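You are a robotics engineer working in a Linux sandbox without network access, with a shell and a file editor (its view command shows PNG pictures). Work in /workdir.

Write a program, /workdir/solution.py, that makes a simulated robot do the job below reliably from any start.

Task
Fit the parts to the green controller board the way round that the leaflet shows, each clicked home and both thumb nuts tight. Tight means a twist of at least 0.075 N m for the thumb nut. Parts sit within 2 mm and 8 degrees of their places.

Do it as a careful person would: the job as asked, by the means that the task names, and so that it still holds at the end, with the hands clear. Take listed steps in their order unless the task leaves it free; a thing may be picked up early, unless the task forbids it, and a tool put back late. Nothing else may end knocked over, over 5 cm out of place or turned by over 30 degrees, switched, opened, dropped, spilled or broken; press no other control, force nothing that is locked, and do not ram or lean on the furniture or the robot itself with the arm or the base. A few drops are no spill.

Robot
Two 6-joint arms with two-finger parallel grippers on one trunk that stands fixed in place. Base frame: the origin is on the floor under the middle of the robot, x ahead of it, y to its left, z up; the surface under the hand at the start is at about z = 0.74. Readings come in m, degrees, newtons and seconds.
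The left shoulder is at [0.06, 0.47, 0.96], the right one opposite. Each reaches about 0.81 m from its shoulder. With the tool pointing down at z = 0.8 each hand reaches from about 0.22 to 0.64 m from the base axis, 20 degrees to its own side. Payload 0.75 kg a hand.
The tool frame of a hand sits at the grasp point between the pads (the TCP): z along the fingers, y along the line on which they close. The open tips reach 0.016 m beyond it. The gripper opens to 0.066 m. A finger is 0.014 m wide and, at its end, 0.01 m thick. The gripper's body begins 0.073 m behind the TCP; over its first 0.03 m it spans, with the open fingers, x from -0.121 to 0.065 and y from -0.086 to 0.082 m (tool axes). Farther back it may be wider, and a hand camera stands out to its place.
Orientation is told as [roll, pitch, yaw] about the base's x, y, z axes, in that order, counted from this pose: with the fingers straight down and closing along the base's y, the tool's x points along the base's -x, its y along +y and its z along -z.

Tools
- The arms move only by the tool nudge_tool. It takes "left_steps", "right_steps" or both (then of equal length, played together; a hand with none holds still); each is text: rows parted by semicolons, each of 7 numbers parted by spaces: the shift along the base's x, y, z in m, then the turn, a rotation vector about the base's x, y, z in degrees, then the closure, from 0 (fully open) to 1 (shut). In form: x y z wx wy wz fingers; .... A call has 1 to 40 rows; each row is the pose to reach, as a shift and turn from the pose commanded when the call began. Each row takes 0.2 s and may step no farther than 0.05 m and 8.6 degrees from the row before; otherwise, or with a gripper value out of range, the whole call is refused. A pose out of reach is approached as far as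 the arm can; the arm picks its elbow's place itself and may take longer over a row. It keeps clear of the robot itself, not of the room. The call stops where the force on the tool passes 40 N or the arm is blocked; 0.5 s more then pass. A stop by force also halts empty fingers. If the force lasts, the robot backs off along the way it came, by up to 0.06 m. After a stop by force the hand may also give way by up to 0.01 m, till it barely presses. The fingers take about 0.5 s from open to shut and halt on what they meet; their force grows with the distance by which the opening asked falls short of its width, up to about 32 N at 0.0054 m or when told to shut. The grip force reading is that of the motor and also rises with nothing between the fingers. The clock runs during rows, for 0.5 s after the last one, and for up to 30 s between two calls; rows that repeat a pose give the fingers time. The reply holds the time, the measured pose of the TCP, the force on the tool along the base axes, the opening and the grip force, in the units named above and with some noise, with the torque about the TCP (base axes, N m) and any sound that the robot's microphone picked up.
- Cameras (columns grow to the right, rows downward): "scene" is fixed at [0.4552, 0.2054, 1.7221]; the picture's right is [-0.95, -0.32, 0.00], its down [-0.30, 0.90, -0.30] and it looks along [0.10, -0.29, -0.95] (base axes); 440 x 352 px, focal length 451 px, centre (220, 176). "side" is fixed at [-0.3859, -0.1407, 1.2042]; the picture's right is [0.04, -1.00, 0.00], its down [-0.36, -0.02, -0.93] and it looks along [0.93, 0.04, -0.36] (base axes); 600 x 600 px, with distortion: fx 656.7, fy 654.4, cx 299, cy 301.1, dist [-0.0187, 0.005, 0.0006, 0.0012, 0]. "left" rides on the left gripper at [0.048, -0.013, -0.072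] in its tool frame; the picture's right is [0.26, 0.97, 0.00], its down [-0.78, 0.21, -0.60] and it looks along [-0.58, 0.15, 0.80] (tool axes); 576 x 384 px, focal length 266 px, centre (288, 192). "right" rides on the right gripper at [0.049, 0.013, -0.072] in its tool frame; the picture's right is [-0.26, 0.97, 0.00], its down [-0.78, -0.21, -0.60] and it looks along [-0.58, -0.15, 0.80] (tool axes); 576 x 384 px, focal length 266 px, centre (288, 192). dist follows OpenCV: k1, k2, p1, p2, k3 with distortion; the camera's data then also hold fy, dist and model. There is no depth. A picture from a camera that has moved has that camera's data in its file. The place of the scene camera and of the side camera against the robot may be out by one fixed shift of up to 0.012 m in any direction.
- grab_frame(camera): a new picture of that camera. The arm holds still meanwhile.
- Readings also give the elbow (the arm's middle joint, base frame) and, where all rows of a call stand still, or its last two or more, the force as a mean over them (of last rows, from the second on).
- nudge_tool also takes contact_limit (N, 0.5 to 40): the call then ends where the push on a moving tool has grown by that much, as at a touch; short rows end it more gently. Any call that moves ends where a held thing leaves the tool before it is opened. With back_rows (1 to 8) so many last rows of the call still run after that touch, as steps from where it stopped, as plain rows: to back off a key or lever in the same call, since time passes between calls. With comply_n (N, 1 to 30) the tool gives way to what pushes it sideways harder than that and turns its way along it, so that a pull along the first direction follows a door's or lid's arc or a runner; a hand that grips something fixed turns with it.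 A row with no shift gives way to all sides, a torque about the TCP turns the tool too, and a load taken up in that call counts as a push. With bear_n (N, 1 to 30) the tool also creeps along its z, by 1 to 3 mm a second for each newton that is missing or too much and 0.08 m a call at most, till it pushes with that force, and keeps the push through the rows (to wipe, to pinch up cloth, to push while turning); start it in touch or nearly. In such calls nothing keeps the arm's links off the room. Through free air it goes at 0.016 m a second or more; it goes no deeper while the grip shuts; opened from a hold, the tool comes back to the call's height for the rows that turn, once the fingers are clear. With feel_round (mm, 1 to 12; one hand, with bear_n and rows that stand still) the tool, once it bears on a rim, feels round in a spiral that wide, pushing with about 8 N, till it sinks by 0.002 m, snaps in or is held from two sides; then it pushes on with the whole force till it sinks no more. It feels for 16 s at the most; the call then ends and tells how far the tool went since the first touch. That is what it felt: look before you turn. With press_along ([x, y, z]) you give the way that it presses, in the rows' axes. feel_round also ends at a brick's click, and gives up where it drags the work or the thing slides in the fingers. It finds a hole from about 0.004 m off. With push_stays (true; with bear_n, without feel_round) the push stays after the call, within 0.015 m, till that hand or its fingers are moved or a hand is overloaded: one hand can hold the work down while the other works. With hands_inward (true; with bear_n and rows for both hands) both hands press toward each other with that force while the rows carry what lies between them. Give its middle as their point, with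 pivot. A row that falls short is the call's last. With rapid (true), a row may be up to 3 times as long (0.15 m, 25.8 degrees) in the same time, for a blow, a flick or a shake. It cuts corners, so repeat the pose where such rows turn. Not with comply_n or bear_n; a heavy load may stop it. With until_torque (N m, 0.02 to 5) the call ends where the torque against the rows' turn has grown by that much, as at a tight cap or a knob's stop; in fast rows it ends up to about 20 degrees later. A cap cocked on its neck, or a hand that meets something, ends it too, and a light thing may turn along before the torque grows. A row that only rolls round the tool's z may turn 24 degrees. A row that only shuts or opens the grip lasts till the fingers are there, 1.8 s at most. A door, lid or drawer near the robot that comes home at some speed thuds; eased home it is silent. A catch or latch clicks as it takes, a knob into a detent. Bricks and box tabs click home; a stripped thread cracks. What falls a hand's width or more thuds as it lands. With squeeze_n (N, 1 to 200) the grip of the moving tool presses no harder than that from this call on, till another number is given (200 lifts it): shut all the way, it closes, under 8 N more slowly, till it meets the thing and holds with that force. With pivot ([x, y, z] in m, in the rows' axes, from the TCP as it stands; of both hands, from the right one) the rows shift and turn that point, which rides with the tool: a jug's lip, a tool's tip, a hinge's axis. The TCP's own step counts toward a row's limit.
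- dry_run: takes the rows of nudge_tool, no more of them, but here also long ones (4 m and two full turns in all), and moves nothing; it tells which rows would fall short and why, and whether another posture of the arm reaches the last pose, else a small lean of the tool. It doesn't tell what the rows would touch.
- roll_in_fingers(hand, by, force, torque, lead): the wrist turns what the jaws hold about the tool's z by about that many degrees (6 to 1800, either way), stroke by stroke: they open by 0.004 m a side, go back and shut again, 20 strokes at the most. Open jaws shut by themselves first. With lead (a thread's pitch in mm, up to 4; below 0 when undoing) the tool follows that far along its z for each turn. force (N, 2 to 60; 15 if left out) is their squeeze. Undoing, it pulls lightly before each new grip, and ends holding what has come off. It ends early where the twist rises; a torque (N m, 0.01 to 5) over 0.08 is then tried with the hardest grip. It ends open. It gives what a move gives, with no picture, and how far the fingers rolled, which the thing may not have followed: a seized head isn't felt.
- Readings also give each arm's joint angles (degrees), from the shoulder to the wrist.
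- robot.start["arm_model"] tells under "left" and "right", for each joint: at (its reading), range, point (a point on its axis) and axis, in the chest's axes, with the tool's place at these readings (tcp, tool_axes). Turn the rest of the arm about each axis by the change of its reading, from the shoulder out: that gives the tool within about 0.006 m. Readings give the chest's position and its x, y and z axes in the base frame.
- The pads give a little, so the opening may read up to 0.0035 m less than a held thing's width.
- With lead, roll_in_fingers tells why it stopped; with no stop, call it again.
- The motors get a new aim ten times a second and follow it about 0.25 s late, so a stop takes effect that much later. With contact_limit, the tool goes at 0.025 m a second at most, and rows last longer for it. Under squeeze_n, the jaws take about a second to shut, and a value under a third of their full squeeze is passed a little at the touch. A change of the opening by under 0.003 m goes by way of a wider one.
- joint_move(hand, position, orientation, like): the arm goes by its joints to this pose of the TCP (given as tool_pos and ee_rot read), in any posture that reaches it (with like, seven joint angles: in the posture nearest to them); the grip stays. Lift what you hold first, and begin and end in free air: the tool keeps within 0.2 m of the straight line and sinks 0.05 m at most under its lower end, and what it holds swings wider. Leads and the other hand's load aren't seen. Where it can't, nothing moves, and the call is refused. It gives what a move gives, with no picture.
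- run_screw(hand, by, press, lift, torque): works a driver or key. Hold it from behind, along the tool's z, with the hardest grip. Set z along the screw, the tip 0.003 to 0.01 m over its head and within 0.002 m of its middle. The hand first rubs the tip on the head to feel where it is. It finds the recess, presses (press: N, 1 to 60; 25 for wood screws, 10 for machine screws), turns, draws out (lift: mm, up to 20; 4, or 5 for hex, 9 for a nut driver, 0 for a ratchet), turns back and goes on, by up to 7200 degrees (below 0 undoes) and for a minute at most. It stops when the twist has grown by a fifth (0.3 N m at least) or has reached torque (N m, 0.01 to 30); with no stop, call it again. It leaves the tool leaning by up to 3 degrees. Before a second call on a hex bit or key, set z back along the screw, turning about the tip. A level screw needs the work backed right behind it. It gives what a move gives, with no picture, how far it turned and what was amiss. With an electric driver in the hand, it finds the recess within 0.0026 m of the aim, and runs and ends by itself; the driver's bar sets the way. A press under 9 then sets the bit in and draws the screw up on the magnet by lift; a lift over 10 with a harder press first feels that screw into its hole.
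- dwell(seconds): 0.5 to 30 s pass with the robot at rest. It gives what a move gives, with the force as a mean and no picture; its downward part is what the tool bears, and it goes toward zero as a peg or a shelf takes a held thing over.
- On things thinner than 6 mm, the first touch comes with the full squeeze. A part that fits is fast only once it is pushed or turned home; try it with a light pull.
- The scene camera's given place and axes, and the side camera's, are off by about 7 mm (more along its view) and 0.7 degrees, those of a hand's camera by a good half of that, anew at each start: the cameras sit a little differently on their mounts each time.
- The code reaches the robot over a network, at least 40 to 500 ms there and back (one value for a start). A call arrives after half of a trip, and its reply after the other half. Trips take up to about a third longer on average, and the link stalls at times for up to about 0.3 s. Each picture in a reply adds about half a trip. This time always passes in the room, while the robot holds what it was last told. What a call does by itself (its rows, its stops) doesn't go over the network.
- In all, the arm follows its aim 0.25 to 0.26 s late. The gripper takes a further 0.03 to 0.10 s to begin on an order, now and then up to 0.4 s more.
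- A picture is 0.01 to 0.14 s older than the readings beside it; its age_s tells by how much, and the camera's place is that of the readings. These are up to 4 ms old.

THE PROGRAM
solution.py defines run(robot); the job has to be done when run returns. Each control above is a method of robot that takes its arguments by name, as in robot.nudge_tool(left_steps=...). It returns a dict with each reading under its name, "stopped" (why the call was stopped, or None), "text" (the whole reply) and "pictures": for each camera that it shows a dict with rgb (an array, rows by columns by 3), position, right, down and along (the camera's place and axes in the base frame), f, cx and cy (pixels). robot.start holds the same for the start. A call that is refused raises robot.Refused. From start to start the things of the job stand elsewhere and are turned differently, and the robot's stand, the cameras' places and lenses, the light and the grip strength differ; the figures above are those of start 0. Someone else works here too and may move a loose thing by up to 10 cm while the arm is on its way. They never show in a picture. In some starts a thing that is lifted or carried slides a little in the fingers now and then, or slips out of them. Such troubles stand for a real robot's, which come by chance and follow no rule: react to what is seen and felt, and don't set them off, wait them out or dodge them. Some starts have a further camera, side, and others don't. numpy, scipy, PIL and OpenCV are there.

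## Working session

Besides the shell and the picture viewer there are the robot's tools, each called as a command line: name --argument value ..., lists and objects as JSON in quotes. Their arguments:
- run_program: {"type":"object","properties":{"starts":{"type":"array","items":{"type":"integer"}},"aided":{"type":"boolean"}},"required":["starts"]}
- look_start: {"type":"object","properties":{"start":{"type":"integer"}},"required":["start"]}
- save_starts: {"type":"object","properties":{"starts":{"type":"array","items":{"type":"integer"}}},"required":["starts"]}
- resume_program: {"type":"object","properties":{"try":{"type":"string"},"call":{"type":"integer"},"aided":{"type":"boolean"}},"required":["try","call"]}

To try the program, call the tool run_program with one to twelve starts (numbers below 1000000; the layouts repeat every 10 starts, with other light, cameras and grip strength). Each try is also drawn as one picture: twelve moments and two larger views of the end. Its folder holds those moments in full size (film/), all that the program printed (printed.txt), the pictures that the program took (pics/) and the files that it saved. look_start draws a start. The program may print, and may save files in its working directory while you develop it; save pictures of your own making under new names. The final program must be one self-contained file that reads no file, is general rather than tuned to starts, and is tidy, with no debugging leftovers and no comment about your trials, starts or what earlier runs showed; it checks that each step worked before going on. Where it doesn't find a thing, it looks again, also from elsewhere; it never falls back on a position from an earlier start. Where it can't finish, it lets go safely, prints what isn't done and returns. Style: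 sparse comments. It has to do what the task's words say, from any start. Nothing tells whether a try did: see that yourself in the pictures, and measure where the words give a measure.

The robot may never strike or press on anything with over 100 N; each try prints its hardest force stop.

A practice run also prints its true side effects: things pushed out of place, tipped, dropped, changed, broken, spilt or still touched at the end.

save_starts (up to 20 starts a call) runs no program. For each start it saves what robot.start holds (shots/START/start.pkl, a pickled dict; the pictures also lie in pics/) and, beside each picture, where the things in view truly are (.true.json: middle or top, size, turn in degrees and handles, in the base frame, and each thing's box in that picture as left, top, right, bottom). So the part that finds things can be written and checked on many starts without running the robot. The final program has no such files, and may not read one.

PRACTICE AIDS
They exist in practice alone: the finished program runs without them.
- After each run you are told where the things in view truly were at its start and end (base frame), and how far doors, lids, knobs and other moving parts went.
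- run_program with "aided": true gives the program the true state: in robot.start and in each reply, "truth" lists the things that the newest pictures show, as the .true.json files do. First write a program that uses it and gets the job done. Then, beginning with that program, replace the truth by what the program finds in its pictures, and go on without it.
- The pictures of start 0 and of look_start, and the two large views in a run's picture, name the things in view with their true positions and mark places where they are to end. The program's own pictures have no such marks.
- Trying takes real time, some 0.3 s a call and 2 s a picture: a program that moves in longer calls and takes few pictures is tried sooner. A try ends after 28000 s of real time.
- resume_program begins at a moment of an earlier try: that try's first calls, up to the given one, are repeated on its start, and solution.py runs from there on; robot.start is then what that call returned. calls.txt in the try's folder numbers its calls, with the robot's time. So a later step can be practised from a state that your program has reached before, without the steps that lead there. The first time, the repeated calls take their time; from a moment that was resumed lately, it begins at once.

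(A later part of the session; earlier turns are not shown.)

```bash
cd /workdir; ls; wc -l src/*.py
```

```text
__pycache__
bmap.py
bmap2.py
bmap3.py
bmap4.py
bmap5.py
calib.py
carve.py
crops.py
dev.py
fing.py
fing2.py
mont.py
pdata.py
pics
plot.py
pshow.py
rig.py
runs
sh2.py
shots
show.py
solution.py
src
start0
tmp
vis.py
xh.py
  219 src/board.py
  121 src/geometry.py
  199 src/hand.py
  164 src/match.py
  182 src/plan.py
  172 src/scene.py
  100 src/shapes.py
  231 src/survey.py
   87 src/view.py
  443 src/work.py
 1918 total
```

```bash
cd /workdir; cat src/geometry.py src/shapes.py src/view.py src/match.py
```

```text
import re
from collections import namedtuple
from copy import copy
from functools import lru_cache
from itertools import product
from operator import attrgetter

import cv2
import numpy as np
from scipy import fft, ndimage
from scipy.optimize import least_squares
from scipy.spatial import ConvexHull
from scipy.spatial.transform import Rotation

# Lengths are in millimetres and angles in degrees; poses are 4x4 matrices.

inv = np.linalg.inv
norm = np.linalg.norm
DOWN = np.diag([-1.0, 1.0, -1.0])
SHOULDER = {'left': np.array([60.0, 470.0, 960.0]), 'right': np.array([60.0, -470.0, 960.0])}
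UPPER_ARM, FOREARM, WRIST_TO_TCP, KINK = 305.85, 300.0, 199.7, 11.227


def rz(a):
    c, s = np.cos(np.radians(a)), np.sin(np.radians(a))
    return np.array([[c, -s, 0], [s, c, 0], [0, 0, 1]])


def ry(a):
    c, s = np.cos(np.radians(a)), np.sin(np.radians(a))
    return np.array([[c, 0, s], [0, 1, 0], [-s, 0, c]])


def rotation(vector):
    return cv2.Rodrigues(np.radians(np.asarray(vector, float)))[0]


def rotvec(R):
    return Rotation.from_matrix(R[:3, :3]).as_rotvec(degrees=True)


def pose(R=None, p=(0, 0, 0)):
    T = np.eye(4)
    T[:3, 3] = p
    if R is not None:
        T[:3, :3] = R
    return T


def twist(x):
    return pose(rotation(x[3:6]), x[:3])


def untwist(T):
    return np.r_[T[:3, 3], rotvec(T)]


def shifted(T, d):
    return pose(None, d) @ T


def lifted(T, dz):
    return shifted(T, (0, 0, dz))


def apply(T, points):
    return np.asarray(points, float) @ T[:3, :3].T + T[:3, 3]


def wrap(a):
    return (a + 180) % 360 - 180


def heading(v):
    return np.degrees(np.arctan2(v[1], v[0]))


def tilt(T):
    return np.degrees(np.arccos(np.clip(T[2, 2], -1, 1)))


def box_skin(low, high, step):
    axes = [np.linspace(a, b, int((b - a) / step) + 2) for a, b in zip(low, high)]
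    points = np.stack(np.meshgrid(*axes), -1).reshape(-1, 3)
    return points[((points == low) | (points == high)).any(1)]


def tool_pose(p, yaw, lean=0.0):
    """Fingers down, then leant so that they point ahead along yaw with the camera underneath."""
    return pose(rz(yaw) @ ry(-lean) @ DOWN, p)


def forward(side, q):
    base = rz(q[0])
    fore = base @ ry(q[1] + q[2])
    R = fore @ rz(q[3]) @ ry(q[4]) @ rz(q[5])
    upper = (base @ ry(q[1] + KINK))[:, 2]
    return pose(R, SHOULDER[side] + UPPER_ARM * upper + FOREARM * fore[:, 2] + WRIST_TO_TCP * R[:, 2])


def inverse(side, T):
    """Waist, shoulder, elbow, forearm roll, wrist pitch and wrist roll for each pose; stretched out if too far."""
    x, y, z = (T[..., :3, 3] - WRIST_TO_TCP * T[..., :3, 2] - SHOULDER[side]).reshape(-1, 3).T
    c = np.clip((x * x + y * y + z * z - UPPER_ARM ** 2 - FOREARM ** 2) / (2 * UPPER_ARM * FOREARM), -1, 1)
    waist, bend = np.arctan2(y, x), np.arccos(c)
    upper = np.arctan2(np.hypot(x, y), z) - np.arctan2(FOREARM * np.sin(bend), UPPER_ARM + FOREARM * c)
    fore = Rotation.from_euler('ZY', np.array([waist, upper + bend]).T).as_matrix()
    M = (fore.transpose(0, 2, 1) @ T.reshape(-1, 4, 4)[:, :3, :3]).transpose(1, 2, 0)
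    roll, pitch, spin = heading(M[:, 2]), tilt(M), heading((-M[2, 0], M[2, 1]))
    wrist = np.where(np.abs(roll) > 90, [wrap(roll + 180), -pitch, wrap(spin + 180)], [roll, pitch, spin])
    q = np.vstack([np.degrees([waist, upper, bend]), wrist]).T + (0, -KINK, KINK, 0, 0, 0)
    return q.reshape(*T.shape[:-2], 6)


def jacobian(side, q):
    T = forward(side, q)
    columns = []
    for step in np.eye(6) * 0.01:
        U = forward(side, q + step)
        columns.append(np.r_[U[:3, 3] - T[:3, 3], rotvec(U @ inv(T))] / 0.01)
    return np.array(columns).T
from geometry import *

# Colours are relative to the table's.
BLACK, METAL, WHITE = (0.15, 0.15, 0.15), (0.8, 0.8, 0.8), (1.05, 1.05, 1.05)
PURPLE, ORANGE, BLUE = (0.35, 0.15, 0.5), (1.0, 0.42, 0.15), (0.08, 0.27, 0.75)
RED, GREEN, YELLOW = (0.8, 0.12, 0.1), (0.25, 0.65, 0.33), (0.95, 0.75, 0.15)
BRASS, TARNISH = (0.85, 0.6, 0.17), (0.32, 0.22, 0.07)
SCREEN, DARK = (0.07, 0.12, 0.19), (0.22, 0.22, 0.22)


def block(x0, x1, y0, y1, z0, z1, colour=BLACK):
    return np.array([(x, y, z) for x in (x0, x1) for y in (y0, y1) for z in (z0, z1)], float), colour


def slab(x, y, length, width, z0, z1, colour=BLACK):
    return block(x - length / 2, x + length / 2, y - width / 2, y + width / 2, z0, z1, colour)


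def drum(x, y, radius, z0, z1, colour=BLACK, top=None):
    angles = np.linspace(0, 2 * np.pi, 24 if radius > 5 else 12, endpoint=False)
    return np.array([(x + r * np.cos(a), y + r * np.sin(a), z)
                     for r, z in ((radius, z0), (top or radius, z1)) for a in angles]), colour


class Shape:
    """A union of coloured convex solids that looks the same after a turn by period (0: by any turn)."""

    def __init__(self, *solids, period=360):
        self.period = period
        self.solids = [(corners, np.unique(ConvexHull(corners).equations.round(6) + 0.0, axis=0), np.array(colour))
                       for corners, colour in solids]
        self.corners = np.vstack([corners for corners, _ in solids])
        self.low, self.high = self.corners.min(0), self.corners.max(0)
        self.centre, self.radius = (self.low + self.high) / 2, norm(self.high - self.low) / 2

    @property
    def alike(self):
        return range(0, 360, self.period or 20)

    def draw(self, T, u, v):
        """What the rays (u, v, 1) from the origin see of the shape at T, before white."""
        picture = np.ones((len(v), len(u), 3), np.float32)
        nearest = np.zeros(picture.shape[:2], np.float32)
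        for corners, planes, colour in self.solids:
            p = apply(T, corners)
            rows, cols = (slice(*np.searchsorted(ticks, [flat.min(), flat.max()]))
                          for ticks, flat in ((v, p[:, 1] / p[:, 2]), (u, p[:, 0] / p[:, 2])))
            seen = planes @ inv(T)
            a, b, c = (-seen[:, :3] / (seen[:, 3:] + 1e-9)).astype(np.float32).T[..., None, None]
            closeness = a * u[cols] + (b * v[rows, None] + c)
            front = seen[:, 3] > 0
            entry = closeness[front].min(0)
            hit = entry > np.maximum(closeness[~front].max(0), nearest[rows, cols])
            shade = 0.8 + planes[front, :3] @ (0.06, 0.03, 0.2)
            picture[rows, cols][hit] = shade[closeness[front].argmin(0)[hit], None] * colour
            nearest[rows, cols][hit] = entry[hit]
        return picture

    def distance(self, points):
        return np.min([(planes[:, :3] @ points.T + planes[:, 3:]).max(0) for _, planes, _ in self.solids], 0)


def finger(sign, width, length=45.0):
    corners = [(x, sign * (width / 2 + y), 15.6 - up) for up in (0, length)
               for x in (8.2 + 0.2 * up, -1.5 - 0.36 * up) for y in (0.1 * up, 2.25 + 0.44 * up)]
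    return np.array(corners), BLACK


def module(length, width, rows, colour, *on_top):
    """A circuit card that stands on rows of pins."""
    under = [slab(0, y, span, 2.5, 6, 8.5) for y, span in rows]
    pins = [slab(0, y, span - 2, 0.6, 0, 6, BRASS) for y, span in rows]
    return Shape(slab(0, 0, length, width, 8.5, 10.1, colour), *on_top, *under, *pins)


def terminal(poles):
    xs = 5 * (np.arange(poles) - (poles - 1) / 2)
    return Shape(slab(0, -2, 5 * poles, 15, 8, 23, GREEN), slab(0, 0, 5 * poles - 1, 8, 0, 8, GREEN),
                 *[drum(x, -4, 1.9, 22, 23.1, METAL) for x in xs],
                 *[slab(x, -9.4, 3, 0.3, 12, 16) for x in xs])


SHAPES = {
    'driver': module(20.6, 15.6, [(6.35, 20), (-6.35, 20)], PURPLE, drum(-7, 0, 1.7, 10.1, 12.2, METAL),
                     *[slab(3.5, y, 12, 0.9, 10.1, 22, METAL) for y in (-4, -1.3, 1.3, 4)]),
    'relay': Shape(slab(0, 0, 28, 13, 5.6, 30.5, ORANGE), slab(10, 0, 3, 13.1, 6.6, 30.55, WHITE),
                   slab(-9, 0, 1, 8, 0, 6, METAL), slab(9, 0, 1, 5, 0, 6, METAL)),
    'processor': module(44, 19, [(7.6, 38), (-7.6, 38)], BLUE, slab(-19.3, 0, 9, 7.6, 10.1, 14.1, METAL),
                        slab(3, 0, 7, 7, 10.1, 11.1), slab(14, 0, 4, 4, 10.1, 12, METAL)),
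    'radio': module(22, 17, [(6.35, 15), (-6.35, 15)], RED, slab(-4, 0, 11, 9, 10.1, 13, METAL),
                    drum(7, 0, 2.1, 10.1, 23)),
    'display': module(80, 34, [(13, 30), (-13, 10)], BLACK, slab(0, 0, 42, 22, 10.1, 16, WHITE),
                      slab(0, 1.7, 37.6, 15, 15, 16.05, SCREEN), *[drum(x, 0, 3.5, 9, 10.15, DARK) for x in (-33, 33)]),
    'nut': Shape(drum(0, 0, 8.5, 4.1, 13.2, BRASS), drum(0, 0, 5.5, 0, 4.1, TARNISH), drum(0, 0, 2.9, 12, 13.25, TARNISH),
                 period=0),
    'wide terminal': terminal(4),
    'narrow terminal': terminal(2),
    'fuse': Shape(slab(0, 0, 14, 12, 0, 22, YELLOW), slab(0, 0, 9, 7, 21, 22.05, METAL), period=180),
    'knob': Shape(drum(0, 0, 11, 0, 16, (0.8, 0.8, 0.8)), drum(0, 0, 10.4, 15, 17, (1.7, 1.7, 1.7)), period=0),
}
from shapes import *

FOCAL, MIDDLE, SIZE = 266.5, np.array([287.5, 191.5]), (576, 384)
MOUNT = {'left': twist([48.3, -12.75, -72.8, -31.18, -23.97, 72.42]),
         'right': twist([48.3, 12.75, -72.8, -25.72, -33.35, 100.78])}


def project(camera, points):
    p = apply(inv(camera), points)
    return p[..., :2] / np.maximum(p[..., 2:], 1e-3) * FOCAL + MIDDLE


def rays(camera, pixels):
    flat = (np.asarray(pixels, float) - MIDDLE) / FOCAL
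    return flat @ camera[:3, :2].T + camera[:3, 2]


def on_level(camera, pixels, z):
    d = rays(camera, pixels)
    return camera[:3, 3] + d * (z - camera[2, 3]) / d[..., 2:]


def sample(image, pixels, border=cv2.BORDER_REPLICATE):
    grid = np.clip(pixels, -1e4, 1e4).astype(np.float32)
    if grid.ndim == 2:
        return sample(image, grid[None], border)[0]
    return cv2.remap(image, grid, None, cv2.INTER_LINEAR, borderMode=border)


def blur(image, sigma):
    return cv2.GaussianBlur(image, (0, 0), sigma)


def across(runs):
    return runs[..., ::-1] * (1, -1) / (norm(runs, axis=-1, keepdims=True) + 1e-9)


def white_of(rgb):
    """The commonest of the pale tints in a picture."""
    pixels = cv2.resize(rgb, None, fx=0.125, fy=0.125, interpolation=cv2.INTER_AREA).reshape(-1, 3) + 1.0
    tints = pixels / pixels.mean(1, keepdims=True)
    weights = np.minimum(pixels.mean(1), 80) ** 2 * (pixels.max(1) < 250) + 1e-6
    white = np.ones(3)
    for spread in (0.25, 0.15, 0.1, 0.07, 0.05):
        white = np.average(tints, 0, weights * np.exp(-0.5 * (norm(tints - white, axis=1) / spread) ** 2) + 1e-30)
    return white.astype(np.float32)


class View:
    """A hand camera's picture, with the joint readings at the time."""

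    def __init__(self, hand, picture, width):
        self.hand, self.width, self.rgb = hand, width, picture['rgb']
        axes = np.array([picture['right'], picture['down'], picture['along']]).T
        camera = pose(Rotation.from_matrix(axes).as_matrix(), np.array(picture['position']) * 1000)
        self.joints = inverse(hand.side, camera @ inv(MOUNT[hand.side]))
        self.white = white_of(self.rgb)
        self.clear = np.ones(self.rgb.shape[:2], np.uint8)
        for sign in (1, -1):
            corners = project(hand.mount, finger(sign, width, 70)[0])
            cv2.fillConvexPoly(self.clear, cv2.convexHull(corners.astype(np.int32)), 0)
        self.clear = cv2.erode(self.clear, np.ones((7, 7)))

    @property
    def tool(self):
        return forward(self.hand.side, self.joints + self.hand.offsets)

    @property
    def camera(self):
        return self.tool @ self.hand.mount

    def image(self):
        return self.rgb.astype(np.float32)

    def without(self, boxes):
        """A copy in which these boxes, like the fingers, count as hiding the scene."""
        view = copy(self)
        view.clear = self.clear.copy()
        for T, low, high in boxes:
            points = apply(inv(self.camera) @ T, box_skin(low, high, 50))
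            points = points[points[:, 2] > 15]
            if len(points):
                cv2.fillConvexPoly(view.clear, cv2.convexHull(project(pose(), points).astype(np.int32)), 0)
        return view

    def shows(self, pixels):
        return sample(self.clear, pixels, cv2.BORDER_CONSTANT).astype(np.float32)
from view import *

OPPONENT = np.array([[0.71, -0.71, 0], [0.41, 0.41, -0.82]], np.float32).T


def features(rgb):
    """Hue and edge direction, which both change little with the light."""
    tint = rgb @ OPPONENT / (rgb.mean(2, keepdims=True) + 0.12)
    logs = np.log(rgb + 0.08)
    gx, gy = (cv2.Sobel(logs, cv2.CV_32F, *order, scale=1 / 8) for order in ((1, 0), (0, 1)))
    xx, yy, xy = ((a * b).sum(2) for a, b in ((gx, gx), (gy, gy), (gx, gy)))
    edges = np.dstack([xx - yy, 2 * xy]) / (xx + yy + 0.008)[..., None]
    return np.dstack([tint * 0.9 / np.sqrt(0.3 + (tint ** 2).sum(2, keepdims=True)), 0.7 * edges])


class Patch:
    """A piece of a picture round a point, as a camera turned towards that point would show it."""

    def __init__(self, view, camera, centre, radius, cell):
        ahead = centre - camera[:3, 3]
        self.distance = norm(ahead)
        right = np.cross(camera[:3, 1], ahead)
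        right /= norm(right)
        ahead = ahead / self.distance
        self.frame = pose(np.array([right, np.cross(ahead, right), ahead]).T, camera[:3, 3])
        self.cell = max(cell, 0.8 * self.distance / FOCAL)
        self.half = int(radius / self.cell) + 3
        self.ticks = np.arange(-self.half, self.half + 1) * self.cell / self.distance
        u, v = np.meshgrid(self.ticks, self.ticks)
        pixels = project(camera, apply(self.frame, np.dstack([u, v, np.ones_like(u)])))
        soft = 0.5 * self.cell * FOCAL / self.distance
        self.rgb = sample(blur(view.image(), soft), pixels) / view.white
        glare = cv2.erode(np.float32(sample(view.rgb, pixels).min(2) > 240), np.ones((4, 4)))
        self.usable = (view.shows(pixels) * (1 - glare))[..., None]
        self.rgb /= np.percentile(self.rgb.mean(2), 60) + 1e-3
        self.features = features(blur(self.rgb, 0.5)) * self.usable

    def draw(self, shape, T):
        """The shape's picture, and the row and column of its corner."""
        place = inv(self.frame) @ T
        corners = apply(place, shape.corners)
        cells = corners[:, 1::-1] / corners[:, 2:] * self.distance / self.cell + self.half
        low, high = np.floor(cells.min(0)).astype(int) - 3, np.ceil(cells.max(0)).astype(int) + 4
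        v, u = ((np.arange(a, b, 0.5, dtype=np.float32) - 0.25 - self.half) * self.cell / self.distance
                for a, b in zip(low, high))
        return blur(cv2.resize(shape.draw(place, u, v), None, fx=0.5, fy=0.5, interpolation=cv2.INTER_AREA), 0.75), low

    def scores(self, shape, T, reach):
        """For each shift of up to reach cells: the match, the edges found and the edges expected."""
        picture, corner = self.draw(shape, T)
        wanted = features(picture)
        size = (wanted.shape[1] + 2 * reach, wanted.shape[0] + 2 * reach)
        shift = np.float32([[1, 0, reach - corner[1]], [0, 1, reach - corner[0]]])
        seen = np.vstack([cv2.warpAffine(image, shift, size, flags=cv2.INTER_NEAREST).reshape(*size[::-1], -1).T
                          for image in (self.features, self.usable)])
        tint, edges = np.split(wanted.T, 2)
        padded = [fft.next_fast_len(length, True) for length in size]
        a, b = fft.rfft2(seen, padded), fft.rfft2([*tint, *edges, (tint ** 2).sum(0), (edges ** 2).sum(0)], padded).conj()
        found, expected = (a[2:4] * b[2:4]).sum(0), a[4] * b[5]
        match = 2 * ((a[:2] * b[:2]).sum(0) + found) - 0.6 * (a[4] * b[4] + expected)
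        return fft.irfft2([match, found, expected], padded).T[:2 * reach + 1, :2 * reach + 1] * self.cell ** 2

    def cells(self, points):
        p = apply(inv(self.frame), points)
        return p[..., :2] / p[..., 2:] * self.distance / self.cell


Match = namedtuple('Match', 'T score share')
score_of = attrgetter('score')


def level_grid(reach, step):
    ticks = np.arange(-reach, reach + step / 2, step)
    x, y = np.meshgrid(ticks, ticks)
    return np.dstack([x, y, 0 * x])


def turned(T, centre, turn):
    return pose(None, centre) @ pose(rotation(turn)) @ pose(None, -centre) @ T


def best_shift(shape, T, patches, shifts):
    total, centre = 0, apply(T, shape.centre)
    for patch in patches:
        moves = patch.cells(centre + shifts) - patch.cells(centre)
        reach = int(np.abs(moves).max()) + 3
        total += cv2.remap(patch.scores(shape, T, reach), (moves + reach).astype(np.float32), None, cv2.INTER_CUBIC)
    best = np.unravel_index(total[..., 0].argmax(), total.shape[:2])
    score, found, expected = total[best] / len(patches)
    return Match(shifted(T, shifts[best]), score, found / (expected + 8))


def best_turn(shape, T, patches, shifts, axis, angles):
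    centre = apply(T, shape.centre)
    return [best_shift(shape, turned(T, centre, np.multiply(axis, angle)), patches, shifts) for angle in angles]


def refine(shape, T, patches, shifts, axis=(0, 0, 1), steps=(8, 4)):
    for step in steps if shape.period or tilt(T) > 1 else ():
        a, b, c = best_turn(shape, T, patches, shifts, axis, (-step, 0, step))
        turn = step * np.clip((c.score - a.score) / max(2 * (2 * b.score - a.score - c.score), 1e-6), -1.2, 1.2)
        T = best_turn(shape, b.T, patches, shifts, axis, [turn])[0].T
    return best_shift(shape, T, patches, shifts)


def close_ups(shape, T, views, reach=4, cells=45):
    return [Patch(view, view.camera, apply(T, shape.centre), shape.radius + reach, shape.radius / cells)
            for view in views]


def turns(shape, T, step):
    return np.arange(0, (shape.period or 1) if tilt(T) < 1 else 360, step)


def search(shape, T, views, reach):
    """The best matches of the shape on its level near T, in any heading."""
    angles = turns(shape, T, 12)
    trials = best_turn(shape, T, close_ups(shape, T, views, reach, 22), level_grid(reach, shape.radius / 22),
                       (0, 0, 1), angles)
    scores = np.array([trial.score for trial in trials])
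    peaks = [i for i in np.argsort(-scores) if scores[i] >= max(np.roll(scores, 1)[i], np.roll(scores, -1)[i])]
    patches = close_ups(shape, trials[peaks[0]].T, views)
    return sorted((refine(shape, trials[i].T, patches, level_grid(2.5, 0.1)) for i in peaks[:3]),
                  key=score_of, reverse=True)


def resting(shape, T, level):
    return lifted(T, level - apply(T, shape.corners)[:, 2].min())


def attitudes(shape, level, slanting=False):
    """The shape's poses on a level with each of its sides up, or with each edge and corner too."""
    ups = [up for up in product((-1, 0, 1), repeat=3) if 0 < norm(up) < (2 if slanting else 1.1)]
    return [resting(shape, pose(ry(-np.degrees(np.arccos(z / norm((x, y, z))))) @ rz(-heading((x, y)))), level)
            for x, y, z in ups if shape.period or x >= 0 == y]


def rough_matches(shape, point, patches, rests, reach):
    """For each pose of rest, the best match in any heading within reach of a point."""
    starts = [shifted(rest, (point - apply(rest, shape.centre)) * (1, 1, 0)) for rest in rests]
    return [max(best_turn(shape, T, patches, level_grid(reach, patches[0].cell), (0, 0, 1),
                          turns(shape, T, min(30, 700 / shape.radius))), key=score_of) for T in starts]


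def settle(shape, T, patches, step, floor):
    """Refine a pose about all axes and in its height over a floor."""
    for axis in np.eye(3):
        T = refine(shape, T, patches, level_grid(3, 0.25), axis, (step,)).T
    T = best_shift(shape, T, patches, level_grid(5, 0.25)[..., [0, 2, 1]]).T
    return best_shift(shape, max(T, resting(shape, T, floor), key=lambda T: T[2, 3]), patches, level_grid(3, 0.1))


def search_fallen(shape, T, views, floor):
    """The best match of the shape near T in any attitude."""
    centre = apply(T, shape.centre)
    rests = [lifted(rest, centre[2] - apply(rest, shape.centre)[2]) for rest in attitudes(shape, 0, True)]
    matches = rough_matches(shape, centre, close_ups(shape, T, views, 14, 16), rests, 14)
    for count, step, cells in ((10, 22, 22), (5, 12, 30), (2, 6, 45)):
        poses = [match.T for match in sorted(matches, key=score_of, reverse=True)[:count]]
        if count == 2:
            poses += [poses[0] @ turned(pose(), shape.solids[0][0].mean(0), 180 * axis) for axis in np.eye(3)]
        patches = close_ups(shape, poses[0], views, 8, cells)
        matches = [settle(shape, U, patches, step, floor) for U in poses]
    return max(matches, key=score_of)
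```

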